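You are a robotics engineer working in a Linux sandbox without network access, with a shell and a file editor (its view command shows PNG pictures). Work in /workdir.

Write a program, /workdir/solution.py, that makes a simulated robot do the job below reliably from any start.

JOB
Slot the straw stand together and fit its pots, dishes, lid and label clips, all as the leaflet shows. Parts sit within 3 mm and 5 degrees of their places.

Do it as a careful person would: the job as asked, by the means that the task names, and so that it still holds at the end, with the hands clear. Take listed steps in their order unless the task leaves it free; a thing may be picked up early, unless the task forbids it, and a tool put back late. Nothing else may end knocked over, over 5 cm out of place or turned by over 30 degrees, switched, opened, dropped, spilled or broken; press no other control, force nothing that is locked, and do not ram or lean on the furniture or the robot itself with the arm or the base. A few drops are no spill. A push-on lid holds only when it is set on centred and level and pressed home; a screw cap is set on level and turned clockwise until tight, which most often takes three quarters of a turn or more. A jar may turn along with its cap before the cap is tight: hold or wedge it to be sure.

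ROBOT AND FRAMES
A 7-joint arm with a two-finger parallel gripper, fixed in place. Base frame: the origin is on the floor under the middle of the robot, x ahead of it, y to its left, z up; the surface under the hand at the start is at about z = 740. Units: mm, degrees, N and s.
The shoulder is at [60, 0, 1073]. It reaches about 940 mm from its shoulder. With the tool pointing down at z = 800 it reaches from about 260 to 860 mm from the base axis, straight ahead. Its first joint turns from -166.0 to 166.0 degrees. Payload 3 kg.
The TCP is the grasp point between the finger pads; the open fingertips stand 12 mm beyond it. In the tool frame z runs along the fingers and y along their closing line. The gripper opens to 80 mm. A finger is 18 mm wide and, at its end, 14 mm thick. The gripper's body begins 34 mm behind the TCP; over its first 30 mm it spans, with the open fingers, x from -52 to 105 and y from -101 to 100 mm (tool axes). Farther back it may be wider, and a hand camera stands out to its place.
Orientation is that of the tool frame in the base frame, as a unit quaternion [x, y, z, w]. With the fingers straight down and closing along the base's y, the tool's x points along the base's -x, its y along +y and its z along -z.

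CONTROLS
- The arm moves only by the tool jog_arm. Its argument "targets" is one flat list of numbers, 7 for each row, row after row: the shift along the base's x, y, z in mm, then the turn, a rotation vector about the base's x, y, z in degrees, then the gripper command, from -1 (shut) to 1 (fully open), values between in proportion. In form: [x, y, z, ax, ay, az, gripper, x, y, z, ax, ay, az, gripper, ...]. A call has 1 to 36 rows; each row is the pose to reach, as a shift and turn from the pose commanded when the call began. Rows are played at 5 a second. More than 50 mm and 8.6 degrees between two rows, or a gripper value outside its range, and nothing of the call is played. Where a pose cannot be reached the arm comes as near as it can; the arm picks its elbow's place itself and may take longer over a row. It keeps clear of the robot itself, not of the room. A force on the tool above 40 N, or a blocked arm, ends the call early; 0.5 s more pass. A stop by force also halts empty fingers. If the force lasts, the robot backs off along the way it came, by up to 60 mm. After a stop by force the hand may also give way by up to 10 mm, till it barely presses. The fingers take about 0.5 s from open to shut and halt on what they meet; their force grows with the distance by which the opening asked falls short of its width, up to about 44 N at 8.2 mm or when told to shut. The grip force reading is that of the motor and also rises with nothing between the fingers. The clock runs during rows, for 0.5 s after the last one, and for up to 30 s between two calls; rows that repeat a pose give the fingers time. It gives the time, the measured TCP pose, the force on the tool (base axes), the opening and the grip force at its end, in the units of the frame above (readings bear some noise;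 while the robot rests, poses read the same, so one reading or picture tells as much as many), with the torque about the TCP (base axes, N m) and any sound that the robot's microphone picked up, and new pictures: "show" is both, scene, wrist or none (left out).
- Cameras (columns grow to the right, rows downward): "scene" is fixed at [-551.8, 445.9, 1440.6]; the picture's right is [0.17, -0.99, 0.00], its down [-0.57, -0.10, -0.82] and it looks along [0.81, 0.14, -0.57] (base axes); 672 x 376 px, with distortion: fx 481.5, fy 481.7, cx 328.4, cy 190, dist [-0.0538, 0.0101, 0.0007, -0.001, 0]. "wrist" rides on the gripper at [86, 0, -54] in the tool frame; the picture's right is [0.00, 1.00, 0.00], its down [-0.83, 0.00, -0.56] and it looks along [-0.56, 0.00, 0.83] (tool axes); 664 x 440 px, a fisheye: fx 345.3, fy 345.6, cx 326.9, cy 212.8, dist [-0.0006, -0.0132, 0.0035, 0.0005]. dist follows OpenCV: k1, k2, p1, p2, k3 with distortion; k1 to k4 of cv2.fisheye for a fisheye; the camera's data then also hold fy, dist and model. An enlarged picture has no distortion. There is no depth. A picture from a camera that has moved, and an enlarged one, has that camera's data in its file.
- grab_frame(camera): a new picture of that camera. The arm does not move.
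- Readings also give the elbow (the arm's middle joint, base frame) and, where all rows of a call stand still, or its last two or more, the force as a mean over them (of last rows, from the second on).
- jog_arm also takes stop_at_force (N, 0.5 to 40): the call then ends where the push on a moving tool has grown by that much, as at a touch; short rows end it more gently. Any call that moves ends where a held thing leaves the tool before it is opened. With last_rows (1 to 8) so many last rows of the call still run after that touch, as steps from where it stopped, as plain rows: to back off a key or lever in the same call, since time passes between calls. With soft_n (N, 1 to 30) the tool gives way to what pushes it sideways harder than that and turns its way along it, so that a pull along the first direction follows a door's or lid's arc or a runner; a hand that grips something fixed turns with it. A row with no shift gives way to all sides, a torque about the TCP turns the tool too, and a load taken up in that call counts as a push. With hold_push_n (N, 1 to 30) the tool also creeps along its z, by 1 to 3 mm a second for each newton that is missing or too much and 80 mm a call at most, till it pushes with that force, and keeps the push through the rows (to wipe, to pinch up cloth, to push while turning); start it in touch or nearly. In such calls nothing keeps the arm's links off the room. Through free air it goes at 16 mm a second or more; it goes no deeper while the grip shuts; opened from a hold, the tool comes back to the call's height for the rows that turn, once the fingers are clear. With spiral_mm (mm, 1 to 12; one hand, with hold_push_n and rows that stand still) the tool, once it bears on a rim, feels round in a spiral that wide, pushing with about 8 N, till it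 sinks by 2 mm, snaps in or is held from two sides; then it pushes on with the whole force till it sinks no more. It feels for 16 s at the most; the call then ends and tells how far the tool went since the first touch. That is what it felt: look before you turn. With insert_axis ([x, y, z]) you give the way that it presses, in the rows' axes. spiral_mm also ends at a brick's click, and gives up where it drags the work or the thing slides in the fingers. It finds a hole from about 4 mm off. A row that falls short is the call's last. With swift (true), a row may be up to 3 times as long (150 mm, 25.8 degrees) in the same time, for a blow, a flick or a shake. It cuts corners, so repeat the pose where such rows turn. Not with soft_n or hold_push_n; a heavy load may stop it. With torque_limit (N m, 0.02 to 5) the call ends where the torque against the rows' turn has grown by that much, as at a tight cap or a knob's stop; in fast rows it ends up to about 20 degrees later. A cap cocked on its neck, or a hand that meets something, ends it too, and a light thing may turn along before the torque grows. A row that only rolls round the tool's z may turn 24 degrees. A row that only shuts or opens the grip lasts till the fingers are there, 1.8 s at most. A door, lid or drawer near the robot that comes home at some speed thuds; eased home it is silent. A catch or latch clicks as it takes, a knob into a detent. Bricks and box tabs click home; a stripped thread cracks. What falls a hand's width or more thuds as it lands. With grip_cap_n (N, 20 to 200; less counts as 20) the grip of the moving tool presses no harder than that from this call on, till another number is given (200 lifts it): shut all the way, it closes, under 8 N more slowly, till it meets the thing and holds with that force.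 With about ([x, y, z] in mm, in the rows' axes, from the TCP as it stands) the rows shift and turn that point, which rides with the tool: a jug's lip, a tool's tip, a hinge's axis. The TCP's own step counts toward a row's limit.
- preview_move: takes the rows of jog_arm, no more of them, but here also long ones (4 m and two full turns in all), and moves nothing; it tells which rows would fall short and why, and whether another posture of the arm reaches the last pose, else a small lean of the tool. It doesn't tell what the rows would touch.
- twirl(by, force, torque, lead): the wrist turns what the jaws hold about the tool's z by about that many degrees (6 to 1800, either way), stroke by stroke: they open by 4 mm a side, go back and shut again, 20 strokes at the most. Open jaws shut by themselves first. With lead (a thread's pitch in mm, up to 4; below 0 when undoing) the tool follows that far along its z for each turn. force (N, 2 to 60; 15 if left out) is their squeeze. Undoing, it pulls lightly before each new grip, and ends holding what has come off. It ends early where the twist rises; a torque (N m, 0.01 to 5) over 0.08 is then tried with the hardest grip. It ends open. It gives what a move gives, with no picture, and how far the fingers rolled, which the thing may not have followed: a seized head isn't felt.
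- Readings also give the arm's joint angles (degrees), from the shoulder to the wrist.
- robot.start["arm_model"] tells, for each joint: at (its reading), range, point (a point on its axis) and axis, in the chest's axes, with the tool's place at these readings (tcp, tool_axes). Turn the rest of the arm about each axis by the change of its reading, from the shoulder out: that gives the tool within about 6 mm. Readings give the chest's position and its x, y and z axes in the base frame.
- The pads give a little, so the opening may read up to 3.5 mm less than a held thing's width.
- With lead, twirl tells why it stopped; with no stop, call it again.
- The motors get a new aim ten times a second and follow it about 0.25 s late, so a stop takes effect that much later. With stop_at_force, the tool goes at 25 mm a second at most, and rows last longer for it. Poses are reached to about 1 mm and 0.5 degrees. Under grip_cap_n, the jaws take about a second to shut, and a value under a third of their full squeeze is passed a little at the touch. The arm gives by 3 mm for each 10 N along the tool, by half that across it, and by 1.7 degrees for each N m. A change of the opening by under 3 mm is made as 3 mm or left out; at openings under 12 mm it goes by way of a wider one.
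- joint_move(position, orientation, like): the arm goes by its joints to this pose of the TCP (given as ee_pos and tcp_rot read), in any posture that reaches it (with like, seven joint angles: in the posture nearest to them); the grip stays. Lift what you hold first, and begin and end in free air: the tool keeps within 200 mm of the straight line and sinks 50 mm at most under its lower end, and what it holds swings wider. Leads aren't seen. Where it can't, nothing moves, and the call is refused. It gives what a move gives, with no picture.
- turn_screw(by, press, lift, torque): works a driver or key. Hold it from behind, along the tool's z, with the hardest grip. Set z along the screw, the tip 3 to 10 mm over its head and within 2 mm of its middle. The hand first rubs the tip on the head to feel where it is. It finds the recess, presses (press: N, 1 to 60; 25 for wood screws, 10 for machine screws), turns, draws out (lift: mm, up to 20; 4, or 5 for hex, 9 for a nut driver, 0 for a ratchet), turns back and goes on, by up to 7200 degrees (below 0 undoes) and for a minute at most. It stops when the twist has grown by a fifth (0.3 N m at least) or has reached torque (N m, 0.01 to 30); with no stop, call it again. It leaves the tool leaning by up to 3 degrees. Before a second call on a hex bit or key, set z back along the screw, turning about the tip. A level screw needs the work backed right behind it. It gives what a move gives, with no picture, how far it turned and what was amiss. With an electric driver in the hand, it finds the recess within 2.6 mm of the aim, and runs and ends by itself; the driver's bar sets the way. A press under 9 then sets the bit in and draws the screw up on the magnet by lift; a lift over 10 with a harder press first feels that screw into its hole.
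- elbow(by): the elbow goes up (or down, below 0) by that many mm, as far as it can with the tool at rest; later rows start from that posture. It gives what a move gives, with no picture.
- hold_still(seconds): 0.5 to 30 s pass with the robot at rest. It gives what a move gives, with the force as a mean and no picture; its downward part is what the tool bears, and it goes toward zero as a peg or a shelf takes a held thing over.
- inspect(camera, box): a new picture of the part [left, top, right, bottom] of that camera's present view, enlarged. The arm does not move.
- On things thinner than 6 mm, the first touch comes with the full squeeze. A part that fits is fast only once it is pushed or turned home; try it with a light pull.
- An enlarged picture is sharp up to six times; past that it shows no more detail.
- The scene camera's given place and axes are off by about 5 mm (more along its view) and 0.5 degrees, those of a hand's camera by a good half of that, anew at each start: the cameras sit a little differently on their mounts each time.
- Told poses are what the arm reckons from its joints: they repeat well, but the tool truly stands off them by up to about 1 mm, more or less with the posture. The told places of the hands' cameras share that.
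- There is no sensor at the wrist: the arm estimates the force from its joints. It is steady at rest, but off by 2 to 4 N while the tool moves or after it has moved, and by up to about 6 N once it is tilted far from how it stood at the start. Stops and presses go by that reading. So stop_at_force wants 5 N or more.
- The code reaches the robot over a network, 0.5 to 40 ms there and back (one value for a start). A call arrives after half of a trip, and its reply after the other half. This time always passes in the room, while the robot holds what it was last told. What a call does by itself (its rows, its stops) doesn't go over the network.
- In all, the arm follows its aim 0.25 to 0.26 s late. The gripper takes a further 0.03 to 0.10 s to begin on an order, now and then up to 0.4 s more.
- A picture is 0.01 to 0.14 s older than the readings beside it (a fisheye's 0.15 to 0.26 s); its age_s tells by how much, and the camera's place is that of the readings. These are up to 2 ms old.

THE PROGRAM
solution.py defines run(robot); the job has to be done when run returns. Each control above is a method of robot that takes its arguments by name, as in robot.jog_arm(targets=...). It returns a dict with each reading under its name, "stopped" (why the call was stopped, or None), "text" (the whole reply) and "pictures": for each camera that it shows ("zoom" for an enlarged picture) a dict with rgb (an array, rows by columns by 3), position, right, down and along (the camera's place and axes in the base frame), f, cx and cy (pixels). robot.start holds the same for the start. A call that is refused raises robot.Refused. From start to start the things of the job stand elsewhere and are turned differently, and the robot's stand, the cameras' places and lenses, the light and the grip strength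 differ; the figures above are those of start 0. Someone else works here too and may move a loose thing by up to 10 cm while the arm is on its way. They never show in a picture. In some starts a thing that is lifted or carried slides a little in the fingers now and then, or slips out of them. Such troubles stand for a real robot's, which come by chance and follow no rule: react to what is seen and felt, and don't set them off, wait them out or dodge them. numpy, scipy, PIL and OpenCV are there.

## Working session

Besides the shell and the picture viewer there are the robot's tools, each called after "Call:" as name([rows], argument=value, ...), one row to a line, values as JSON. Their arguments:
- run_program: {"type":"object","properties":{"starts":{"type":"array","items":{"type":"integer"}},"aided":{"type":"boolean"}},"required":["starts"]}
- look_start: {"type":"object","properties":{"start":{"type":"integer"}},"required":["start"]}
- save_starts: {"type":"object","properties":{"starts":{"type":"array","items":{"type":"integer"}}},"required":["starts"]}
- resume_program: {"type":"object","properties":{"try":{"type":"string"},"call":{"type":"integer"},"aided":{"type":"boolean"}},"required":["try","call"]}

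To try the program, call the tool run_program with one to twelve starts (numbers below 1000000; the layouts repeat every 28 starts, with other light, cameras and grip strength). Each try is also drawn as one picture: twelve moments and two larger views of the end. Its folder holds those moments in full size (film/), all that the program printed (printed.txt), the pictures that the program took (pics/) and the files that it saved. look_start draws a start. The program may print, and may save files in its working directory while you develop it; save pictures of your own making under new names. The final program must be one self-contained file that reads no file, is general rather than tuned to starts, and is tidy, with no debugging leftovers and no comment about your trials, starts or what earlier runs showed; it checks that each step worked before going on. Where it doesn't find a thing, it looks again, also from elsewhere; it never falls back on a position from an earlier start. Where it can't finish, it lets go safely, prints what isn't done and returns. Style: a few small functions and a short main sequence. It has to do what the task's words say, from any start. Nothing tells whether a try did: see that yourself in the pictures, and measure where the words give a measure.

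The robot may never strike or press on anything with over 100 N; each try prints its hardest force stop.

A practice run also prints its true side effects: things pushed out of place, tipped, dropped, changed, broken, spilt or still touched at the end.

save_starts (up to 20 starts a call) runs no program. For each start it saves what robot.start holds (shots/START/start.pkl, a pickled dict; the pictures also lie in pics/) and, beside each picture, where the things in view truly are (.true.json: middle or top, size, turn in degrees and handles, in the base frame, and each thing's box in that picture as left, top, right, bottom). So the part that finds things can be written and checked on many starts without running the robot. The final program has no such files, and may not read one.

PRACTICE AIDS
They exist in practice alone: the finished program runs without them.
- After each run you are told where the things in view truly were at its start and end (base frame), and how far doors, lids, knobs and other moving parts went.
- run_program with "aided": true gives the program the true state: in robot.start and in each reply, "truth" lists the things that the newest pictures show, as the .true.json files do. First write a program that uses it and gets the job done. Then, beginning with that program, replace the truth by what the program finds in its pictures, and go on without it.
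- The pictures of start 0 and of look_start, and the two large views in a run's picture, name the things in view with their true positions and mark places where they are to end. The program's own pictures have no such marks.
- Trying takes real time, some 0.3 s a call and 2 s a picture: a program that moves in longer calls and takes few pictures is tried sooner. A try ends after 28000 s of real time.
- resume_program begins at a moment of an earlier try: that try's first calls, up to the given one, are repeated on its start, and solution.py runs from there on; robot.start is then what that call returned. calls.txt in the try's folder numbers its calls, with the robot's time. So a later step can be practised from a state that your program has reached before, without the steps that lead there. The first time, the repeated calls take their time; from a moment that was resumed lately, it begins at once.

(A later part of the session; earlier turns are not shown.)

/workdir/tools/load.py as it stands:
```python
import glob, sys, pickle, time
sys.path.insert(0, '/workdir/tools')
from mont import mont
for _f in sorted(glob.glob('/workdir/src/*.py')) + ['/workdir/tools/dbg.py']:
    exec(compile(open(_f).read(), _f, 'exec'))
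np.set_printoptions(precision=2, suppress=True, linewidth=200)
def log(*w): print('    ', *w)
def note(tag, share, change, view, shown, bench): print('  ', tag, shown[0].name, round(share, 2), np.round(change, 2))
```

```bash
cd /workdir; cat src/g_work.py; cat tools/dev.py tools/dbg.py
```

```text
# ---------------------------------------------------------------- planning the moves

def plan_fitting(bench, part, start):
    """The best way to take the part from start into its seat in one grip."""
    plan = plan_move(part, part.grips, start, bench.base.pose @ part.seats, bench.others(part), part.drops)
    return plan._replace(seat=inv(bench.base.pose) @ plan.goal) if plan.grip else plan


def roominess(bench, part, pose, shifts):
    """How much room the part at this pose has after each of the shifts, less a cost for an awkward reach."""
    taken = KDTree(np.vstack([apply(place, shape.edges[::2, 0])[:, :2] for shape, place in bench.others(part)]))
    points = np.unique(np.round(apply(pose, part.shape.edges[:, 0])[:, :2] / 8), axis=0) * 8
    room = taken.query(points + shifts[:, None], distance_upper_bound=70)[0].min(1)
    middles = apply(pose, part.shape.middle[None])[:, :2] + shifts
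    brink = np.maximum(part.shape.radius / 2 + 40 - bench.inland(middles), 0)
    return np.minimum(room, 70) - abs(norm(middles - SHOULDER[:2], axis=1) - 580) / 6 - 10 * brink


def free_poses(bench, part, stances):
    """Roomy poses on the table for the part in these stances, turned any way; the best come first."""
    spots, found = spots_round(SHOULDER, 780, 20), []
    spots = spots[bench.inland(spots) > 50]
    for pose in (frame(z=TABLE_Z, yaw=yaw) @ stance for stance in stances for yaw in range(0, 360, 30)):
        merit = roominess(bench, part, pose, spots)
        for _ in range(3):
            spot = spots[merit.argmax()]
            found.append((merit.max(), frame(*spot) @ pose))
            merit -= 200 * (norm(spots - spot, axis=1) < 80)
    found.sort(key=lambda entry: -entry[0])
    return [pose for _, pose in found if clearance(part.shape, raised(pose, 9), bench.others(part)) > 8]


def plan_upright(bench, part, choice):
    """The best way to stand the part upright where it is easy to take on."""
    goals, best = free_poses(bench, part, part.stances[0]), NO_PLAN
    with bench.foreseen(part):
        onward = [min(plan_fitting(bench, part, goal).cost, 100) + k / 10 for k, goal in enumerate(goals)]
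    for most in (min(onward, default=0) + slack for slack in (0.5, 2, 5, 20, 200)):
        if most < best.cost:
            handy = [goal for goal, cost in zip(goals, onward) if cost <= most]
            plan = plan_move(part, choice, part.world(), handy, bench.others(part))
            best = min(best, plan._replace(cost=plan.cost + most), key=lambda plan: plan.cost)
    return best


def plan_turning(bench, part, choice, rank):
    """A way to set a fallen part down in a stance of this rank, from which a new grip turns it further up."""
    others = bench.others(part)
    goals, better = (free_poses(bench, part, part.stances[k]) for k in (rank, rank - 1))
    while (plan := plan_move(part, choice, part.world(), goals, others)).grip:
        if plan_move(part, part.grips + part.rescues, plan.goal, better, others).grip:
            break
        goals = [goal for goal in goals if goal is not plan.goal]
    return plan


def plan_stopover(bench, part):
    """The best way to set the part down so that it is easier to take on."""
    start, others, choice = part.world(), bench.others(part), []
    for some in part.grips, part.rescues:
        choice += [grip for grip in some if hand_cost(part, grip, start, others) < np.inf]
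        if choice and (plan := plan_upright(bench, part, choice)).grip:
            return plan
    for rank in range(1, len(part.stances)):
        if (plan := plan_turning(bench, part, choice, rank)).grip:
            return plan
    raise Stuck("the hand can't get at it")


def drag_ways(bench, part):
    """Ways to slide the part, as shifts from the end back to the start, that bump least and best free it."""
    pose, others = part.world(), bench.others(part)
    shifts = np.array([shift for shift in spots_round(np.zeros(2), 180, 20) if norm(shift) > 30])
    ways = [[frame(*shift * share) for share in np.linspace(1, 0, int(norm(shift) / 15) + 1)] for shift in shifts]
    bumps = np.array([sum(clearance(part.shape, raised(step @ pose, 4), others) < 0 for step in way[:-1]) for way in ways])
    costs = 12 * bumps + norm(shifts, axis=1) / 10 - roominess(bench, part, pose, shifts)
    leaning = [grip for grip in part.rescues if 0.5 < -(pose @ grip.pose)[2, 2] < 0.9]
    trials = sorted(leaning, key=lambda grip: grip.cost)[:300:3]
    for k in np.argsort(costs)[:60]:
        costs[k] -= 60 * any(hand_cost(part, grip, ways[k][0] @ pose, others) < np.inf for grip in trials)
    return [ways[k] for k in np.argsort(costs) if costs[k] < 150]


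def plan_drag(bench, part):
    """Where to lay the fingertips on a part, and the shift by which to slide it."""
    others = bench.others(part)
    for way, lead, turn in product(drag_ways(bench, part), (1, 0, 2, -1), range(-60, 151, 15)):
        length = part.world()[:3, 0] * part.shape.radius / 3
        spot = middle_of(part) + lead * np.sign(length @ way[0][:3, 3]) * length + (0, 0, 16)
        tools = way @ from_polar(*to_polar(frame(*spot))[:3], turn)
        if all(within_reach(tool) and clearance(hand_shape(0, True), tool, others) > 2 for tool in tools[::-1]):
            return tools[-1], way[0]
    raise Mishap("it can't be slid free")


def plan_next(bench, part):
    plan = plan_fitting(bench, part, part.world())
    return plan if plan.grip else plan_stopover(bench, part)


def fitting_cost(bench, part, base_pose):
    """How hard it will be to fit the part with the base at this pose."""
    with bench.foreseen(part, base_pose):
        plan, seated = plan_fitting(bench, part, part.world()), base_pose @ part.seat
        return plan.cost if plan.grip else 18 if plan_fitting(bench, part, seated).grip else 60


def shut_in(bench, part):
    """Whether the stand will bar the way to the part by the time that it is its turn."""
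    with bench.foreseen(part):
        return not plan_move(part, part.grips, part.world(), [part.world()], bench.others(part)).grip


def arrange(bench):
    """Chooses which side of the base is the front; tells where to draw the base, if the arm is too short."""
    here, inward = bench.base.pose, frame(*-43 * unit((bench.base.pose[:3, 3] - SHOULDER) * (1, 1, 0)))
    options = [(0, np.eye(4))] + [(20 + abs(yaw) / 5, inv(here) @ inward @ here @ frame(yaw=yaw)) for yaw in (0, 15, -15)]
    best = np.inf, None, None
    for (extra, shift), flip in product(options, (frame(), frame(yaw=180))):
        others = bench.others(bench.base)
        if extra < best[0] - 33 and (not extra or clearance(bench.base.shape, raised(here @ shift, 5), others) > 4):
            cost = extra + sum(fitting_cost(bench, part, here @ shift @ flip) for part in bench.parts)
            log("arrange", extra, round(cost, 1))  #DBG
            if cost < best[0]:
                best = cost, here @ flip, here @ shift @ flip if extra else None
    _, bench.base.pose, site = best
    return site


# ---------------------------------------------------------------- the work

def reach_for(bench, part, grip):
    """Brings the open fingers round the part."""
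    arm = bench.arm
    arm.opening, bench.grip = opening_for(grip), grip
    bench.travel(backed_off(grip, part.world(), 35))
    bench.measure(part)
    over, tool, deepest = (backed_off(grip, part.world(), distance) for distance in (30, 0, -grip.push))
    arm.feel(straight(HAND.pose, over, 8) + straight(over, deepest, 8), 10)
    if norm(difference(HAND.pose, tool)[:3]) > 2 + grip.push:
        state("short %s" % difference(HAND.pose, tool).round(1), arm)  #DBG
        arm.feel(straight(HAND.pose, deepest, 4), 10)
    if norm(difference(HAND.pose, deepest)[:3]) > 3 + grip.push:
        raise Mishap("the hand met something")


def pick(bench, part, grip):
    """Grips the part and lifts it off."""
    try:
        reach_for(bench, part, grip)
        bench.arm.grip(grip.width - grip.squeeze)
        state("gripped %s" % difference(HAND.pose, part.world() @ grip.pose).round(1), bench.arm)  #DBG
        if not bench.holds():
            raise Mishap("the fingers missed it")
    except Mishap:
        part.distrust(grip)
        bench.arm.grip(opening_for(grip))
        bench.arm.follow(straight(HAND.pose, drawn_in(backed_off(grip, part.world(), 35)), 10), stop_at_force=15)
        raise
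    part.source = part.world()
    part.attach(HAND)
    bench.arm.lift(25)


def release(bench, part):
    """Lets the part go and takes the hand off it."""
    part.attach(None)
    bench.arm.grip(opening_for(bench.grip))
    way = backed_off(bench.grip, part.pose, 35) @ inv(part.pose @ bench.grip.pose)
    bench.arm.line(drawn_in(way @ HAND.pose), 10)


def lower(bench, part, goal, leeway):
    """Sets the held part down by feel, from leeway mm above its goal."""
    tool = goal @ inv(part.pose)
    start = raised(tool, leeway)
    bench.arm.feel(straight(HAND.pose, start, 5) + straight(start, raised(tool, -8), 4), 8)
    state("set down %s" % difference(tool, HAND.pose).round(2), bench.arm)  #DBG
    release(bench, part)
    part.pose = goal


def set_down(bench, part, goal):
    """Stands the held part on the table."""
    bench.travel(raised(goal @ inv(part.pose), 25))
    bench.sight(part)
    if norm(difference(raised(goal, 25), part.world())[3:]) > 1.5:
        bench.arm.line(raised(goal @ inv(part.pose), 25))
        bench.sight(part)
    lower(bench, part, goal, 15)


def put_aside(bench, part):
    """Sets the held part down on the best free place that the present grip allows, however it sits in the hand."""
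    goals = [(3 * rank + k / 10 + norm(difference(goal, part.world())) / 300, goal)
             for rank, stances in enumerate(part.stances) for k, goal in enumerate(free_poses(bench, part, stances))]
    others = bench.others(part)
    _, goal = min(goals or [(0, part.source)], key=lambda entry: entry[0] + hand_cost(part, bench.grip, entry[1], others))
    bench.travel(raised(goal @ inv(part.pose), 90))
    lower(bench, part, goal, 90)


def drag(bench, part):
    """Slides a part over the table with the tips of the shut fingers."""
    arm, (tool, shift) = bench.arm, plan_drag(bench, part)
    arm.opening = 0
    bench.travel(raised(tool, part.shape.radius / 2))
    arm.feel(straight(HAND.pose, raised(tool, -10), 5), 6)
    state("touched %s %s" % (difference(tool, HAND.pose).round(1), shift[:2, 3].round()), arm)  #DBG
    part.pose = shift @ part.pose
    arm.move(straight(HAND.pose, shift @ HAND.pose, 7), hold_push_n=8)
    state("dragged %s" % difference(shift @ tool, HAND.pose).round(1), arm)  #DBG


def ways_in(part, drop):
    """Ways into a seat, as poses relative to it. A panel goes corner first and up to the groove's end."""
    if part.name == "panel":
        steps = ((-2.5, 16, 4.3), (-2.5, 1.5, 4.3), (1.7, 1.5, 4.3), (2.1, 1.5, 2), (2.1, 1.5, 0), (2.1, -6, 0))
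        return [[frame(end * (67 + along), 0, height, pitch=end * tip) @ frame(-67 * end) for along, height, tip in steps]
                for end in (1, -1)]
    if part.name == "lid":
        return [[frame(0, -2, 34), frame(0, -2, 16), frame(z=11), frame(z=-6)]]
    return [[frame(z=part.entry + 6), frame(z=drop + 5), frame(z=drop or -6)]]


def insert(bench, part, seat, drop):
    """Lines the held part up over its seat and lowers it in; presses it home where it clicks in or binds."""
    def tool_at(offset):
        return bench.base.pose @ part.seat @ offset @ inv(part.seat) @ seat @ inv(part.pose)

    def height():
        return HAND.pose[2, 3] - tool_at(frame(z=drop))[2, 3]

    arm = bench.arm
    way = min(ways_in(part, drop), key=lambda way: norm(wrist_of(tool_at(way[0]))))
    bench.travel(raised(tool_at(way[0]), max(bench.floor(tool_at(way[0])) - tool_at(way[0])[2, 3], 0)))
    bench.find_stand([bench.sight(part, bench.base)])
    for attempt in (1, 2, 3):
        for _ in range(3):
            arm.line(tool_at(way[0]))
            bench.find_stand([bench.sight(part, bench.base)])
            if norm(difference(HAND.pose, tool_at(way[0]))) < 1.5:
                break
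        stops = [HAND.pose] + [tool_at(offset) for offset in way]
        arm.feel([pose for start, end in zip(stops, stops[1:]) for pose in straight(start, end, 2.5 if end is stops[-1] else 4)], 10)
        state("lowered %s" % difference(tool_at(np.eye(4)), HAND.pose).round(2), arm)  #DBG
        if height() + drop < part.entry - 2 and (part.press or height() > 2.5):
            poses = [HAND.pose] if part.press else wiggle(raised(HAND.pose, -3), 1 + attempt / 4)
            arm.feel(poses + straight(poses[-1], tool_at(frame(z=drop or -15)), 3), min(attempt * part.press, 38) or 20)
            state("pressed %s" % difference(tool_at(np.eye(4)), HAND.pose).round(2), arm)  #DBG
        if height() < 2.5:
            return
        arm.lift(tool_at(way[0])[2, 3] - HAND.pose[2, 3])
    raise Mishap("it does not go in")


def fetch(bench, part, planner):
    """Has a fresh look at the part and its neighbours, picks it up as planned, and returns the plan."""
    for _ in range(4):
        plan, before = planner(bench, part), part.world()
        bench.look_at(middle_of(part), part.shape.radius, to_polar(before @ plan.grip.pose)[3])
        bench.refresh(bench.arm.look())
        if norm(difference(before, part.world())) < 10:
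            log("==", part.name, "fit" if plan.seat is not None else "stopover %.1f" % plan.goal[2, 2], round(plan.cost, 1), round(plan.grip.width), plan.grip.pose[:3, 3].round(), plan.drop, to_polar(part.world() @ plan.grip.pose).round(), to_polar(plan.goal @ plan.grip.pose).round())  #DBG
            pick(bench, part, plan.grip)
            return plan
    raise Mishap("it does not stay put")


def bring_in(bench, part):
    set_down(bench, part, fetch(bench, part, plan_stopover).goal)


def draw_in_stand(bench):
    """Slides the stand nearer by the panel that the hand still holds."""
    bench.arm.lift(2)
    start = HAND.pose
    bench.arm.feel(straight(start, bench.site @ inv(bench.base.pose) @ start, 4), 25)
    state("drawn in %s" % difference(start, HAND.pose).round(1), bench.arm)  #DBG
    moved = HAND.pose @ inv(start) @ bench.base.pose
    bench.base.pose, bench.site = frame(*moved[:2, 3], TABLE_Z, heading(moved[:, 0])), None


def install(bench, part):
    """Takes one part to its seat, by way of handier places if need be, and checks how it sits."""
    for _ in range(6):
        if bench.is_home(part):
            return bench.check(part)
        plan = fetch(bench, part, plan_next)
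        if plan.seat is None:
            set_down(bench, part, plan.goal)
            continue
        insert(bench, part, plan.seat, plan.drop)
        if bench.site is not None:
            draw_in_stand(bench)
        release(bench, part)
        part.pose = bench.base.pose @ plan.seat
    raise Mishap("no grip takes it to its seat")


def recover(bench, part, trouble, wide):
    """Frees the hand after a mishap, and finds again what may have moved."""
    if part.parent is HAND and not bench.holds():
        part.attach(None)
    if isinstance(trouble, Stuck):
        drag(bench, part)
    bench.arm.lift(max(bench.floor(HAND.pose) - HAND.pose[2, 3], 0))
    if isinstance(trouble, Lost) and trouble.thing not in bench.parts:
        bench.hunt(trouble.thing, wide)
    if part.parent is HAND:
        put_aside(bench, part)
    bench.hunt(part, wide)


def persevere(step, bench, part):
    """Does a step with a part, and after a mishap recovers and tries again."""
    trouble, misses = None, 0
    for _ in range(8):
        try:
            if trouble:
                misses += 1
                recover(bench, part, trouble, misses % 2 == 0)
                misses = 0
            return step(bench, part)
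        except Mishap as mishap:
            print(f"{part.name}: {mishap}")
            trouble = mishap
    raise Mishap(f"the {part.name} could not be placed")


def run(robot):
    bench = Bench(robot)
    done = []
    try:
        bench.survey()
        bench.site = arrange(bench)
        for part in bench.parts[6:]:
            if shut_in(bench, part):
                persevere(bring_in, bench, part)
        for part in bench.parts:
            persevere(install, bench, part)
            done.append(part)
    except (Mishap, robot.Refused) as trouble:
        print(f"Stopped: {trouble}. Not fitted:", ", ".join(part.name for part in bench.parts if part not in done))
    bench.arm.lift(1050 - HAND.pose[2, 3])


# ---- development aids
import pickle, time, traceback
np.set_printoptions(precision=2, suppress=True, linewidth=200)
COUNT, BENCH, STATES, SEEN_AT, CLOCK = [0], [], {}, {}, {}
def log(*words):
    print('    ', *words, flush=True)
def note(tag, share, change, view, shown, bench):
    print('  %3d %s %s %.2f %s t=%.0f' % (view.number, tag, shown[0].name, share, np.round(change, 2), bench.arm.reply['time_s']), flush=True)
    cv2.imwrite('d%03d_%s.jpg' % (view.number, tag.split()[0]), draw(view, shown, bench.things))
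def state(tag, arm):
    r = arm.reply
    print('      ', tag, 'F', r['contact_force'], 'gap', r['finger_gap'], 'j', np.round(r['joint angles']).astype(int).tolist(), (r['stopped'] or '')[:18], flush=True)
class Proxy:
    def __init__(self, robot):
        self.robot, self.start, self.Refused, self.calls = robot, robot.start, robot.Refused, 0
        self.truth(robot.start)
    def truth(self, r):
        held = [p for p in BENCH[0].parts if p.parent is HAND] if BENCH else []
        mine = {'cross panel': 'panel', 'sugar dish': 'dish', 'dish lid': 'lid', 'stand base': 'base'}
        for t in r.get('truth', []):
            name = mine.get(t['name'], ' '.join(t['name'].split()[::2]) if len(t['name'].split()) == 3 else t['name'])
            same = [x for x in BENCH[0].things if x.name == name and x.pose is not None] if BENCH else []
            if same and COUNT[0] > 12:
                x = min(same, key=lambda x: norm(middle_of(x) - t['centre'])); e = (t['centre'] - middle_of(x)) @ x.world()[:3, :3]
                tilt = np.degrees(np.arccos(min(x.world()[2, 2], 1)))
                if (norm(e) > (5 if x in held else 12) or abs(tilt - t['tilt']) > 2.5) and norm(SEEN_AT.get(x, 0) - np.r_[t['centre'], t['tilt']]) > 4:
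                    SEEN_AT[x] = np.r_[t['centre'], t['tilt']]
                    print('   TRUTH', name, 'held' * (x in held), 'off', e.round(), 'at', t['centre'], 'yaw', t['yaw'], 'tilt', t['tilt'], 'believed', round(tilt), 'pic', COUNT[0] + 1)
    def __getattr__(self, name):
        def call(**kw):
            t0 = time.time(); r = getattr(self.robot, name)(**kw); self.calls += 1
            CLOCK[name] = CLOCK.get(name, 0) + time.time() - t0
            extra = [l for l in r['text'].split('\n') if any(w in l for w in ('sound', 'heard', 'micro', 'click', 'thud'))]
            if extra or (r['stopped'] and 'changed by as much' not in r['stopped']): print('   EVENT call', self.calls, 't=%.0f' % r['time_s'], r['stopped'], extra, r['ee_pos'], 'gap', r['finger_gap'])
            if r['pictures']: self.truth(r); COUNT[0] += 1; self.last = r
            return r
        return call
_view, _init, _run = Arm.view, Bench.__init__, run
def view_hook(self, picture):
    v = _view(self, picture); v.number = COUNT[0]
    if BENCH:
        b = BENCH[0]; every = [b.base, b.leaflet] + b.rests + b.parts
        STATES[v.number] = dict(picture={k: x for k, x in picture.items() if k != 'rgb'}, gap=self.gap, camera=CAMERA.pose, cast=View.cast, hand=HAND.pose, call=self.robot.calls,
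            things=[(t.pose, 'hand' if t.parent is HAND else every.index(t.parent) if t.parent else None, t in b.things) for t in every], truth=self.robot.last.get('truth'))
    return v
def init_hook(self, robot):
    _init(self, robot); BENCH.append(self)
Arm.view, Bench.__init__ = view_hook, init_hook
def run(robot):
    t0 = time.time()
    try: _run(Proxy(robot))
    except Exception: print(traceback.format_exc())
    pickle.dump(STATES, open('states.pkl', 'wb'))
    print('real %.0f s' % (time.time() - t0), {k: round(v) for k, v in CLOCK.items()})
    print(' ' * 3000)


def draw(view, shown, things, up=1):
    im = np.clip(view.rgb * (235 / np.percentile(view.rgb, 99.5)), 0, 255).astype(np.uint8)[..., ::-1].copy()
    if up != 1: im = cv2.resize(im, None, fx=up, fy=up, interpolation=cv2.INTER_CUBIC)
    for t in shown:
        E = visible_edges(view, t, things)
        if not len(E): continue
        m = Trace(view, t, E, 8)
        ok = ((m.strength > 0.05) * (abs(m.offsets) < 3 * np.hypot(0.15 * m.scale, 0.4)[:, None])).any(1)
        for q, o, l in zip(m.pixels, ok, m.outline):
            cv2.circle(im, tuple(int(round(16 * ((v + .5) * up - .5))) for v in q), 22 if l else 12, (255, 0, 0) if o else (0, 0, 255), -1, cv2.LINE_AA, 4)
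    return im
```

```bash
cd /workdir; tools/lg.sh '022_start69' '022_start70' '022_start71' '022_start72' | grep -v "^ refresh" | cut -c1-140
```

```text
----- 022_start69
 search panel rest [0.44] [578. 53. 740.] 14
 == panel fit 0.3 8 [18. 0. 66.] 0 [610. 57. 814. 168. -0. 5.] [655. 30. 814. -91. -0. 5.]
 DROPPED at row 11 of 47 [441.4, 483.8, 963.1]
panel: the held thing left the tool
 TRUTH panel off [-54. 168. -54.] at [257.0, 544.0, 744.0] yaw -117.0 tilt 90 believed 0 pic 15
 22 located panel 0.98 [257.05 544.1 743.98 89.68] t=173
 == panel stopover 0.0 18.7 46 [-61. -14. 23.] 0 [615. 65. 758. -78. -0. 30.] [570. 81. 868. 129. -0. -60.]
 25 in hand panel 0.97 [-1.35 -0.14 2.8 0.2 -2.31 -0.52] t=208
 == panel fit 9.1 8 [12. 0. 66.] 0 [596. 85. 795. 35. -0. 55.] [656. 30. 814. 89. 0. -35.]
 EVENT call 105 t=236 15: the held thing left the tool ['heard: thud'] [221.2, 582.0, 978.2] gap 0.0
panel: 15: the held thing left the tool
 TRUTH panel off [ 162. 78. -167.] at [170.0, 515.0, 744.0] yaw 175.0 tilt 90 believed 47 pic 29
 TRUTH yellow pot off [-3. 12. 0.] at [271.0, 432.0, 790.0] yaw -132.0 tilt 0 believed 0 pic 29
 search yellow pot [0.67] [481. 64. 740.] -162
 TRUTH panel off [-137. 209. -54.] at [170.0, 515.0, 744.0] yaw 175.0 tilt 90 believed 0 pic 33
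 36 located panel 0.94 [170.29 514.54 743.99 89.72] t=286
 == panel stopover 0.0 16.5 76 [-13. -12. 38.] 0 [519. 76. 755. 23. 0. 0.] [598. 73. 756. 107. 0. 0.]
 EVENT call 141 t=304 4: the held thing left the tool [] [183.7, 503.9, 877.8] gap 63.9
panel: 4: the held thing left the tool
 TRUTH panel off [-10. 125. 3.] at [167.0, 504.0, 744.0] yaw 168.0 tilt 90 believed 89 pic 39
 TRUTH panel off [-146. 204. -54.] at [167.0, 504.0, 744.0] yaw 168.0 tilt 90 believed 0 pic 43
 46 located panel 0.95 [166.79 503.33 743.68 89.82] t=349
 == panel stopover 0.0 16.5 76 [-13. -12. 38.] 0 [506. 76. 755. 19. 0. 0.] [598. 73. 756. 107. 0. 0.]
 == panel stopover 0.0 18.1 46 [-61. -13. 23.] 0 [627. 69. 757. 110. 0. -30.] [613. 84. 868. 66. 0. 60.]
 53 in hand panel 1.00 [ 0.21 0.95 6.08 -0.52 4.3 -0.57] t=401
 TRUTH panel held off [-3. -5. -0.] at [116.0, 583.0, 836.0] yaw 150.0 tilt 91 believed 90 pic 54
 set down [ 0.24 0.2 -2.84 0.04 0.22 0.05] F [0.8, -0.4, -2.0] gap 45.3 11:
 TRUTH panel off [63. 67. -2.] at [179.0, 548.0, 744.0] yaw -137.0 tilt 90 believed 90 pic 55
 search panel [0.33] [549. 85. 740.] -152
 == panel stopover 1.0 16.5 8 [-34. 0. 42.] 0 [590. 84. 841. -24. 0. -30.] [574. 77. 782. 103. -0. 60.]
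 56 measured panel 0.26 [13.14 7.77 -0.03 -0. -0.01 -1.69] t=420
panel: it is not where it was
 TRUTH panel off [-105. 228. -54.] at [179.0, 548.0, 744.0] yaw -137.0 tilt 90 believed 0 pic 61
 64 located panel 0.95 [179.77 547.5 743.76 89.71] t=467
 == panel stopover 0.0 16.3 46 [-63. -12. 23.] 0 [571. 71. 755. 79. 0. -0.] [628. 69. 756. 111. 0. 0.]
 EVENT call 249 t=486 4: the held thing left the tool [] [246.7, 540.0, 885.4] gap 33.7
panel: 4: the held thing left the tool
 TRUTH panel off [-16. 132. -0.] at [192.0, 539.0, 744.0] yaw -135.0 tilt 90 believed 90 pic 67
 TRUTH panel off [-104. 211. -54.] at [192.0, 539.0, 744.0] yaw -135.0 tilt 90 believed 0 pic 71
 74 located panel 0.94 [192.33 538.06 743.83 89.9 ] t=531
 == panel stopover 0.0 16.1 46 [-63. -12. 23.] 0 [564. 69. 755. 79. 0. 0.] [628. 69. 756. 111. 0. 0.]
 == panel stopover 0.0 18.1 46 [-61. -13. 23.] 0 [628. 69. 757. 111. 0. -30.] [613. 84. 868. 66. 0. 60.]
 80 in hand panel 1.00 [ 0.88 -0.16 4.39 -0.09 4.11 -0.21] t=578
 TRUTH panel held off [-1. -5. 0.] at [115.0, 583.0, 833.0] yaw 150.0 tilt 90 believed 90 pic 81
 TRUTH panel off [63. 67. 0.] at [178.0, 546.0, 744.0] yaw -134.0 tilt 90 believed 90 pic 82
 search panel [0.33] [548. 85. 740.] -153
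 == panel stopover 1.0 20.5 8 [-34. 0. 42.] 0 [590. 84. 841. -24. 0. -30.] [574. 77. 782. 103. -0. 60.]
 83 measured panel 0.29 [20.22 13.45 -0.11 -0.02 0.01 -3.77] t=597
panel: it is not where it was
 TRUTH panel off [-106. 228. -54.] at [178.0, 546.0, 744.0] yaw -134.0 tilt 90 believed 0 pic 88
 91 located panel 0.93 [178.17 545.9 743.88 89.61] t=644
 == panel stopover 0.0 16.3 46 [-63. -12. 23.] 0 [568. 71. 755. 78. 0. 0.] [628. 69. 756. 111. 0. 0.]
 == panel stopover 0.0 18.1 46 [-61. -13. 23.] 0 [628. 69. 757. 110. 0. -30.] [613. 84. 868. 66. 0. 60.]
 97 in hand panel 1.00 [ 2.53 0.59 4.67 0.07 4.7 -0.07] t=695
 TRUTH panel held off [-1. -5. -1.] at [116.0, 584.0, 832.0] yaw 150.0 tilt 90 believed 90 pic 98
 TRUTH panel off [63. 65. -1.] at [177.0, 548.0, 744.0] yaw -143.0 tilt 90 believed 90 pic 99
 search panel [0.33] [547. 85. 740.] -152
 == panel stopover 1.0 24.5 8 [-34. 0. 42.] 0 [590. 84. 841. -24. 0. -30.] [574. 77. 782. 103. -0. 60.]
 100 measured panel 0.27 [15.2 8.56 0.11 0. -0.01 -3.33] t=714
panel: it is not where it was
 108 located panel 0.95 [177.37 547.18 743.8 90.02] t=762
 == panel stopover 0.0 16.1 46 [-63. -12. 23.] 0 [570. 71. 755. 79. -0. -0.] [628. 69. 756. 111. 0. 0.]
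 == panel stopover 0.0 18.1 46 [-61. -13. 23.] 0 [628. 69. 757. 110. 0. -30.] [613. 84. 868. 66. 0. 60.]
 114 in hand panel 0.98 [ 1.58 -0.39 4.53 0.16 4.21 0.14] t=812
 TRUTH panel held off [-3. -5. -0.] at [116.0, 583.0, 834.0] yaw 150.0 tilt 90 believed 90 pic 115
 set down [ 0.01 0.45 -2.06 0.11 -0.49 -0.4 ] F [1.7, 1.4, -0.8] gap 45.2 10:
 TRUTH panel off [ 63. -80. -2.] at [52.0, 622.0, 744.0] yaw -36.0 tilt 90 believed 90 pic 116
 search panel [0.18] [556. 87. 740.] -154
 == panel stopover 1.0 28.5 8 [-34. 0. 42.] 0 [590. 84. 841. -24. 0. -30.] [574. 77. 782. 103. -0. 60.]
 117 measured panel 0.18 [-15.5 5.11 0.08 0.02 -0.01 -1.14] t=831
panel: it is not where it was
Stopped: the panel could not be placed. Not fitted: panel, panel, panel, tall board, medium board, low board, green pot, yellow pot, dish, d
----- 022_start70
 == panel fit 0.3 8 [18. 0. 66.] 0 [778. 65. 814. 164. -0. 5.] [710. 42. 814. 188. -0. 5.]
 EVENT call 53 t=131 None ['heard: thud'] [330.5, 580.1, 965.2] gap 20.0
 DROPPED at row 7 of 21 [330.5, 580.1, 965.2]
panel: the held thing left the tool
 TRUTH panel off [-110. 21. 3.] at [328.0, 588.0, 801.0] yaw -41.0 tilt 10 believed 0 pic 15
 22 located panel 0.99 [326.68 587.1 801.27 10.27] t=180
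 == panel fit 0.3 8 [18. 0. 66.] 0 [766. 61. 814. 168. -0. 5.] [702. 49. 814. 181. 0. 5.]
 lowered [-1.33 -1.8 1.83 -0.04 0.36 0.43] F [0.9, -2.8, 3.3] gap 7.9 19:
 == tall board fit 0.0 8 [-40. 0. 94.] 0 [737. 25. 842. -37. -0. 0.] [736. 46. 852. -85. -0. 0.]
 EVENT call 155 t=304 None ['heard: thud'] [581.0, 372.4, 967.9] gap 20.0
 DROPPED at row 9 of 19 [581.0, 372.3, 967.9]
tall board: the held thing left the tool
 TRUTH panel off [2. 2. 0.] at [636.0, 409.0, 798.0] yaw -39.0 tilt 4 believed 0 pic 40
 TRUTH tall board off [ 21. -16. -147.] at [630.0, 331.0, 787.0] yaw 4.0 tilt 59 believed 0 pic 40
 47 located tall board 0.95 [628.41 330.8 786.29 59.27] t=355
tall board: the hand can't get at it
 touched [ 0.7 0.6 10. 0.2 -0.2 -0. ] [-40. 0.] F [1.3, -0.4, 3.1] gap 0.0 12:
 dragged [ 0.1 0.7 5.4 0.2 -0.3 -0.1] F [2.6, -1.9, 5.6] gap 0.0
 TRUTH tall board off [-7. -4. -5.] at [596.0, 329.0, 781.0] yaw 3.0 tilt 56 believed 59 pic 48
 TRUTH dish off [-26. -16. -0.] at [456.0, 331.0, 763.0] yaw -44.0 tilt 0 believed 0 pic 48
 search dish [0.6] [514. 40. 740.] -96
 55 located tall board 0.94 [594.68 328.66 780.92 55.68] t=412
tall board: the hand can't get at it
 touched [ 0.9 0.8 5.9 0. -0.1 -0.2] [ 0. -80.] F [1.8, -0.6, 3.5] gap 0.0 13:
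 dragged [ 0.2 0.4 -11. 0.1 0. 0.1] F [1.6, 0.0, 1.9] gap 0.0
 TRUTH tall board off [ 4. 39. 49.] at [595.0, 311.0, 776.0] yaw 0.0 tilt 62 believed 56 pic 56
 search board rest [0.53] [734. 20. 740.] -56
 63 located tall board 0.98 [593.87 310.55 775.06 62.49] t=471
tall board: the hand can't get at it
 touched [ 0.9 -0.2 9.1 0.1 -0.1 -0. ] [-40. 20.] F [2.3, -1.1, 1.8] gap 0.0 12:
 dragged [-0. 0.6 3.1 0.1 -0.1 -0. ] F [2.3, -1.4, 3.8] gap 0.0
 TRUTH tall board off [-2. 4. -9.] at [556.0, 321.0, 775.0] yaw -8.0 tilt 58 believed 62 pic 64
 TRUTH dish off [-35. -7. -0.] at [424.0, 350.0, 763.0] yaw -69.0 tilt 0 believed 0 pic 64
 search lid [0.46] [458. 46. 740.] 83
 search dish [0.66] [504. 44. 740.] 59
 search board rest [0.47] [727. 19. 740.] -50
 71 located tall board 0.99 [555.02 320.03 774.23 58.58] t=527
tall board: the hand can't get at it
 touched [ 0.5 -0.1 10.3 -0.2 0. 0. ] [ 40. -20.] F [1.5, -1.9, 4.6] gap 0.0 12:
 dragged [ 0.6 -0.3 3.7 -0.1 0.1 0. ] F [0.5, -0.8, 4.3] gap 0.0
 TRUTH medium board off [15. 0. 0.] at [762.0, 240.0, 781.0] yaw 2.0 tilt 0 believed 0 pic 72
 TRUTH tall board off [-9. 2. -3.] at [586.0, 300.0, 771.0] yaw -5.0 tilt 63 believed 59 pic 72
 79 located tall board 0.97 [584.38 299.67 770.06 63.36] t=587
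tall board: the hand can't get at it
 touched [ 0.5 0.6 9.2 -0. -0. -0.1] [-40. 20.] F [2.0, -0.9, 2.4] gap 0.0 12:
 dragged [-0.2 -0.2 -6.5 -0.1 -0. -0.1] F [2.8, -1.0, 3.0] gap 0.0
 TRUTH tall board off [ 36. 2. -29.] at [578.0, 292.0, 755.0] yaw 0.0 tilt 80 believed 63 pic 80
 87 located tall board 0.93 [577.03 291.28 754.34 79.83] t=641
tall board: the hand can't get at it
 touched [-0.1 0.3 3. 0.3 0.2 -0.3] [ 0. -40.] F [0.5, -0.9, 4.4] gap 0.0 13:
 dragged [-0.1 -0.5 -4.4 0.2 0.1 -0.3] F [2.4, -0.3, 0.5] gap 0.0
 TRUTH tall board off [ 1. 14. 19.] at [578.0, 272.0, 744.0] yaw -2.0 tilt 90 believed 80 pic 88
 TRUTH dish off [13. 4. -0.] at [589.0, 174.0, 763.0] yaw -98.0 tilt 0 believed 0 pic 88
 95 located tall board 0.86 [576.82 271.53 743.49 90.43] t=702
tall board: the hand can't get at it
Stopped: the tall board could not be placed. Not fitted: tall board, medium board, low board, green pot, yellow pot, dish, dish, lid, green 
----- 022_start71
 == panel fit 0.3 8 [18. 0. 66.] 0 [719. 72. 814. 146. -0. 5.] [593. 46. 814. -19. -0. 5.]
 EVENT call 48 t=123 None ['heard: thud, thud'] [307.2, 581.5, 963.4] gap 20.0
 DROPPED at row 11 of 36 [307.2, 581.5, 963.4]
panel: the held thing left the tool
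 TRUTH panel off [-1191. 219. -787.] at [-777.0, 82.0, 10.0] yaw 1.0 tilt 90 believed 0 pic 15
 22 located panel 0.32 [492.97 428.48 793.95 176.67] t=173
panel: the panel is not to be seen
 37 located panel 0.51 [1080.76 86.1 838.76 67.31] t=265
panel: the panel is not to be seen
 45 located panel 0.55 [330.87 623.24 822.86 76.26] t=316
panel: the panel is not to be seen
 60 located panel 0.62 [1146.14 92. 780.74 37.35] t=409
panel: the panel is not to be seen
 68 located panel 0.33 [492.25 428.7 794.65 177.25] t=458
panel: the panel is not to be seen
 83 located panel 0.42 [1000.27 60.34 907.09 137.79] t=552
panel: the panel is not to be seen
 91 located panel 0.33 [492.78 428.44 795.79 177.38] t=602
panel: the panel is not to be seen
Stopped: the panel could not be placed. Not fitted: panel, panel, panel, tall board, medium board, low board, green pot, yellow pot, dish, d
----- 022_start72
 == panel fit 3.0 8 [12. 0. 66.] 0 [661. 70. 814. -8. -0. 0.] [623. 49. 814. 77. -0. -0.]
 EVENT call 47 t=120 None ['heard: thud'] [324.8, 578.8, 964.4] gap 20.0
 DROPPED at row 7 of 17 [324.8, 578.8, 964.4]
panel: the held thing left the tool
 TRUTH panel off [-13. 102. -40.] at [228.0, 623.0, 758.0] yaw 152.0 tilt 106 believed 0 pic 15
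 22 located panel 0.99 [228. 622.8 757.64 106.21] t=173
 == panel stopover 0.0 15.0 76 [-13. -10. 38.] 0 [631. 74. 771. 168. 16. 0.] [673. 2. 754. -92. -0. 0.]
 == panel stopover 0.0 15.5 46 [-65. -13. 23.] 0 [687. -2. 757. -88. -0. 45.] [599. 10. 872. 50. -0. -45.]
 == tall board fit 0.0 8 [40. 0. 94.] 0 [754. 24. 842. 140. -0. 0.] [673. 51. 852. 164. -0. 0.]
 DROPPED at row 11 of 19 [544.8, 419.7, 966.0]
tall board: the held thing left the tool
 TRUTH tall board off [ -11. -80. -178.] at [520.0, 329.0, 754.0] yaw 36.0 tilt 81 believed 0 pic 46
 53 located tall board 0.90 [520.25 328.93 754.13 80.76] t=416
tall board: the hand can't get at it
 touched [-0.1 -0.3 2.7 -0. -0.1 0.1] [ 40. -20.] F [0.7, 0.1, 4.1] gap 0.0 13:
 dragged [ 0. 1.1 -9.5 0.1 -0.1 0.1] F [-3.4, -2.0, 11.9] gap 0.0
 TRUTH tall board off [-14. 14. 25.] at [533.0, 323.0, 744.0] yaw 35.0 tilt 90 believed 81 pic 54
 61 located tall board 0.92 [533.31 322.82 744.11 90.11] t=478
tall board: the hand can't get at it
 touched [-0.5 -0.1 0.8 0.2 -0.1 -0.3] [-20. 40.] F [0.4, -0.5, 0.3] gap 0.0 14:
 dragged [ 1.9 -1.4 0.8 0.2 -0.1 -0.3] F [2.6, -5.6, 10.1] gap 0.0
 TRUTH base off [ 6. 36. 0.] at [465.0, 490.0, 749.0] yaw 33.0 tilt 0 believed 0 pic 62
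 TRUTH panel off [36. -6. 0.] at [465.0, 490.0, 798.0] yaw 33.0 tilt 0 believed 0 pic 62
 TRUTH panel off [39. -6. 0.] at [395.0, 444.0, 798.0] yaw 34.0 tilt 0 believed 0 pic 62
 TRUTH panel off [33. -6. 0.] at [535.0, 536.0, 798.0] yaw 33.0 tilt 0 believed 0 pic 62
 TRUTH panel rest off [10. 13. 0.] at [317.0, 603.0, 751.0] yaw 61.0 tilt 0 believed 0 pic 62
 search base [0.52] [636. 50. 740.] -18
 search panel rest [0.48] [655. 67. 740.] -170
 69 located tall board 0.95 [516.99 358.85 743.94 90.06] t=539
tall board: the hand can't get at it
 touched [ 0.4 -0.4 0.9 0.1 0.1 0. ] [ 0. -40.] F [0.4, 0.8, 0.3] gap 0.0 14:
 dragged [ 1.2 1.5 0.6 0.2 -0.2 0. ] F [2.0, 3.8, 7.7] gap 0.0
 77 located tall board 0.92 [515.7 322.56 744.16 90.1 ] t=602
tall board: the hand can't get at it
 touched [ 0.5 0.3 0.4 -0.1 0.1 -0.1] [20. 40.] F [0.9, 0.8, 1.9] gap 0.0 14:
 dragged [ 0.4 0.3 0.2 0. -0.1 0. ] F [0.4, -3.5, 9.3] gap 0.0
 85 located tall board 0.94 [532.55 365.38 744.06 90.04] t=658
tall board: the hand can't get at it
 touched [ 0.1 -0. 0.9 0.1 -0.1 -0.2] [-20. -40.] F [0.3, 0.7, 2.3] gap 0.0 14:
 dragged [ 0.7 2.2 1. 0.3 -0.3 -0.1] F [3.1, 4.0, 8.3] gap 0.0
 93 located tall board 0.94 [512.38 327.11 744.14 90.09] t=714
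tall board: the hand can't get at it
 touched [-0.5 -0.7 0.6 0. -0.2 -0.3] [-20. -40.] F [2.4, 0.2, 0.9] gap 0.0 14:
 dragged [ 1. 1.5 0.3 0.2 -0.2 0. ] F [3.9, 1.5, 7.6] gap 0.0
 TRUTH dish off [ 15. -20. -0.] at [392.0, 206.0, 763.0] yaw -75.0 tilt 0 believed 0 pic 94
 search dish [0.56] [391. 32. 740.] -128
 101 located tall board 0.93 [492.2 289.62 744.12 90.04] t=773
 == tall board stopover 0.0 21.2 74 [ 2. -17. 83.] 0 [523. 36. 762. -3. -0. 45.] [515. 27. 844. 153. 0. -45.]
tall board: the fingers missed it
Stopped: the tall board could not be placed. Not fitted: tall board, medium board, low board, green pot, yellow pot, dish, dish, lid, green 
```

```bash
cd /workdir; tools/lg.sh '022_start75' '022_start93' | grep -v "^ refresh" | cut -c1-140 | head -80
```

```text
----- 022_start75
 == panel fit 0.3 8 [18. 0. 66.] 0 [730. 71. 814. 153. -0. 5.] [596. 45. 814. -18. 0. 5.]
 EVENT call 47 t=123 None ['heard: thud'] [285.1, 595.6, 962.6] gap 19.9
 EVENT call 48 t=124 None ['heard: thud'] [285.0, 595.6, 962.5] gap 0.0
 DROPPED at row 9 of 37 [285.0, 595.6, 962.5]
panel: the held thing left the tool
 TRUTH panel off [-1262. 208. -793.] at [-732.0, -88.0, 4.0] yaw 101.0 tilt 90 believed 0 pic 15
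 22 located panel 0.48 [334.2 619.39 828.43 110.24] t=174
panel: the panel is not to be seen
 37 located panel 0.34 [1011.39 73.51 893.92 37.19] t=262
panel: the panel is not to be seen
 45 located panel 0.47 [346.28 639.38 830.39 82.35] t=314
panel: the panel is not to be seen
 60 located panel 0.40 [945.77 -27.47 879.15 140.2 ] t=403
panel: the panel is not to be seen
 68 located panel 0.46 [348.84 638.62 824.71 86.81] t=455
panel: the panel is not to be seen
 83 located panel 0.32 [1038.32 44.67 845.82 141.52] t=544
panel: the panel is not to be seen
 91 located panel 0.27 [498.56 427.86 792.07 175.13] t=594
panel: the panel is not to be seen
Stopped: the panel could not be placed. Not fitted: panel, panel, panel, tall board, medium board, low board, green pot, yellow pot, dish, d
----- 022_start93
 == panel fit 3.3 8 [12. 0. 66.] 0 [743. 10. 814. -4. -0. -5.] [796. -13. 814. 12. 0. -5.]
 EVENT call 51 t=128 None ['heard: thud'] [696.1, -71.3, 965.7] gap 20.0
 DROPPED at row 12 of 22 [696.1, -71.2, 965.8]
panel: the held thing left the tool
 TRUTH panel off [-121. -42. -8.] at [674.0, -28.0, 790.0] yaw -89.0 tilt 0 believed 0 pic 15
 22 located panel 0.99 [674.97 -27.8 789.35 0.14] t=180
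 == panel fit 3.3 8 [12. 0. 66.] 0 [627. -3. 805. 4. -0. -5.] [795. -13. 814. 12. 0. -5.]
 drawn in [-40.1 9.7 0.6 -0.1 0. -0. ] F [2.4, -0.8, 1.0] gap 8.1
 == tall board fit 0.3 8 [-40. 0. 94.] 0 [789. -28. 842. -42. -0. -5.] [787. -10. 852. -81. 0. -5.]
 EVENT call 155 t=311 None ['heard: thud, thud'] [640.9, -268.7, 979.5] gap 20.0
 DROPPED at row 8 of 21 [640.8, -268.8, 979.5]
tall board: the held thing left the tool
 TRUTH tall board off [-106. -592. -941.] at [56.0, -377.0, 4.0] yaw -124.0 tilt 90 believed 0 pic 40
 TRUTH dish off [ 9. 28. -0.] at [555.0, -263.0, 763.0] yaw -95.0 tilt 0 believed 0 pic 40
 TRUTH dish off [ 1. 36. -0.] at [552.0, -400.0, 763.0] yaw 95.0 tilt 0 believed 0 pic 40
 search dish [0.62] [634. -39. 740.] -74
 search dish [0.7] [561. -28. 740.] 97
 47 located tall board 0.24 [ 835.65 -168.42 813.44 1.45] t=371
tall board: the tall board is not to be seen
Stopped: row 1 steps farther than a row can; nothing moved. Not fitted: tall board, medium board, low board, green pot, yellow pot, dish, di
```

```bash
cd /workdir; grep -n "" runs/022_start69/printed.txt | sed -n '/ 46 located/,/ 56 measured/p' | cut -c1-170 | grep -v "pose\|refresh"; ls runs/022_start69 | head -80 | tr '\n' ' '; cat tools/mont.py; cat tools/rp.py | head -40; cat tools/ev.py | head -40
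```

```text
111:   46 located panel 0.95 [166.79 503.33 743.68  89.82] t=349
114:     == panel stopover 0.0 16.5 76 [-13. -12.  38.] 0 [506.  76. 755.  19.   0.   0.] [598.  73. 756. 107.   0.   0.]
115:   48 measured panel 0.99 [-0.74  0.57  0.06  0.01 -0.01  0.12] t=360
116:       gripped [ 0.3 -0.7  2.2  0.3  0.2  0.2] F [-0.9, -1.3, 2.0] gap 75.1 j [66, 31, 9, 133, -15, 18, -8] 
117:   49 in hand panel 1.00 [-0.85  0.57  0.35  0.12  1.53 -0.33] t=372
118:   50 in hand panel 1.00 [ 0.02  0.06 -0.02  0.07  0.11  0.  ] t=374
119:       set down [ 0.12 -0.22 -0.3  -0.24 -0.18 -0.49] F [0.9, -0.4, 2.3] gap 75.1 j [54, 42, 18, 113, -23, 30, -91] stopped in row 10:
122:     == panel stopover 0.0 18.1 46 [-61. -13.  23.] 0 [627.  69. 757. 110.   0. -30.] [613.  84. 868.  66.   0.  60.]
123:   52 measured panel 1.00 [-0.67 -0.53 -0.09 -0.    0.01  0.1 ] t=387
124:       gripped [ 0.3  0.5  1.7 -0.  -0.  -0.3] F [0.3, -0.1, 2.7] gap 45.3 j [37, 54, 30, 95, 2, 51, -122] 
125:   53 in hand panel 1.00 [ 0.21  0.95  6.08 -0.52  4.3  -0.57] t=401
126:   TRUTH panel held off [-3. -5. -0.] at [116.0, 583.0, 836.0] yaw 150.0 tilt 91 believed 90 pic 54
127:   54 in hand panel 1.00 [ 0.04  0.01 -0.09  0.02 -0.02 -0.02] t=403
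128:       set down [ 0.24  0.2  -2.84  0.04  0.22  0.05] F [0.8, -0.4, -2.0] gap 45.3 j [81, 49, 22, 82, -54, 98, -32] stopped in row 11:
129:   TRUTH panel  off [63. 67. -2.] at [179.0, 548.0, 744.0] yaw -137.0 tilt 90 believed 90 pic 55
133:     search panel [0.33] [549.  85. 740.] -152
135:     == panel stopover 1.0 16.5 8 [-34.   0.  42.] 0 [590.  84. 841. -24.   0. -30.] [574.  77. 782. 103.  -0.  60.]
136:   56 measured panel 0.26 [13.14  7.77 -0.03 -0.   -0.01 -1.69] t=420
calls.txt d010_calibrated.jpg d014_measured.jpg d022_located.jpg d024_measured.jpg d025_in.jpg d026_in.jpg d028_measured.jpg d036_located.jpg d038_measured.jpg d046_located.jpg d048_measured.jpg d049_in.jpg d050_in.jpg d052_measured.jpg d053_in.jpg d054_in.jpg d056_measured.jpg d064_located.jpg d066_measured.jpg d074_located.jpg d076_measured.jpg d077_in.jpg d079_measured.jpg d080_in.jpg d081_in.jpg d083_measured.jpg d091_located.jpg d093_measured.jpg d094_in.jpg d096_measured.jpg d097_in.jpg d098_in.jpg d100_measured.jpg d108_located.jpg d110_measured.jpg d111_in.jpg d113_measured.jpg d114_in.jpg d115_in.jpg d117_measured.jpg film film.png pics printed.txt solution.py states.pkl import sys, cv2, numpy as np
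def mont(files, cols, out, scale=1):
    ims=[cv2.imread(f) if isinstance(f,str) else f for f in files]
    h=max(i.shape[0] for i in ims); w=max(i.shape[1] for i in ims)
    rows=(len(ims)+cols-1)//cols
    M=np.zeros((rows*h,cols*w,3),np.uint8)
    for k,i in enumerate(ims):
        M[k//cols*h:k//cols*h+i.shape[0],k%cols*w:k%cols*w+i.shape[1]]=i
    if scale!=1: M=cv2.resize(M,None,fx=scale,fy=scale,interpolation=cv2.INTER_AREA if scale<1 else cv2.INTER_CUBIC)
    cv2.imwrite(out,M)
if __name__=='__main__':
    mont(sys.argv[3:],int(sys.argv[2]),sys.argv[1])
exec(open('/workdir/tools/load.py').read()); exec(open('/workdir/tools/layouts.py').read())
class R: pass
_B={}
def bench_for(s):
    if s not in _B:
        r=R(); r.start=pickle.load(open(f'/workdir/shots/{s%28 if s%28<20 else 0}/start.pkl','rb')); _B[s]=Bench(r)
    return _B[s]
_S={}
def states(run):
    d=glob.glob(f'/workdir/runs/{run}')[0]
    if d not in _S: _S[d]=pickle.load(open(d+'/states.pkl','rb'))
    return d,_S[d]
def view_of(run,n):
    d,S=states(run); st=S[n]; pic=dict(st['picture']); pic['rgb']=cv2.imread(sorted(glob.glob(d+'/pics/*.png'),key=lambda f:int(f.split('/')[-1].split('_')[0]))[n+1])[...,::-1]
    v=View(pic,st['gap']); v.number=n; return v
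def replay(run,n):
    d,S=states(run); st=S[n]; b=bench_for(0)
    every=[b.base,b.leaflet]+b.rests+b.parts; b.things=[]
    for t,(pose,par,known) in zip(every,st['things']):
        t.pose=pose; t.parent=HAND if par=='hand' else None if par is None else every[par]
        if known: b.things.append(t)
    CAMERA.pose,View.cast,HAND.pose=st['camera'],st['cast'],st['hand']
    return b,view_of(run,n)
exec(open('/workdir/tools/rp.py').read())
import re
INV={v:k for k,v in NAMES.items()}
def ops(run):
    d,S=states(run); out=[]
    for l in open(d+'/printed.txt'):
        m=re.match(r' +(\d+) (measured|in hand|stand|checked) ([a-z ]+) (\d\.\d+) ',l)
        if m and int(m[1]) in S: out.append((int(m[1]),m[2],m[3],float(m[4])))
    return out
def truth_err(run,n,t):
    c=middle_of(t); W=t.world()
    L=[x for x in states(run)[1][n]['truth'] or [] if x['name']==INV[t.name]]
    if not L: return np.full(5,np.nan)
    x=min(L,key=lambda x:norm(x['centre']-c))
    e=(c-x['centre'])@W[:3,:3]
    return np.r_[e,(heading(W[:,0])-x['yaw']-90*(t.name=='panel')+90)%180-90,np.degrees(np.arccos(min(W[2,2],1)))-x['tilt']]
def target(b,op,name):
    if op=='stand': return b.base
    if op=='in hand': return [p for p in b.parts if p.parent is HAND][0]
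    return min((p for p in b.parts if p.name==name),key=lambda p:norm((middle_of(p)-HAND.pose[:3,3])[:2]) if op=='measured' else -b.parts.index(p)*(p.parent is b.base))

_T={}
def table_of(run,b0):
    if run not in _T:
        r=R(); r.start=pickle.load(open('/workdir/shots/%d/start.pkl'%(int(run.split('start')[1])%28),'rb')); hp=HAND.pose; bearing=Bench(r).bearing; HAND.pose=hp
        n0=min(states(run)[1]); _T[run]=table_outline([view_of(run,n) for n in range(n0,n0+7)],outline(*b0.things),bearing)
    return _T[run]
```

```bash
cd /workdir/runs/022_start69; python3 ../../tools/mont.py /tmp/m.png 2 d053_in.jpg d054_in.jpg; python3 -c "
import cv2; print(cv2.imread('/tmp/m.png').shape)"
```

```text
(664, 1328, 3)
```

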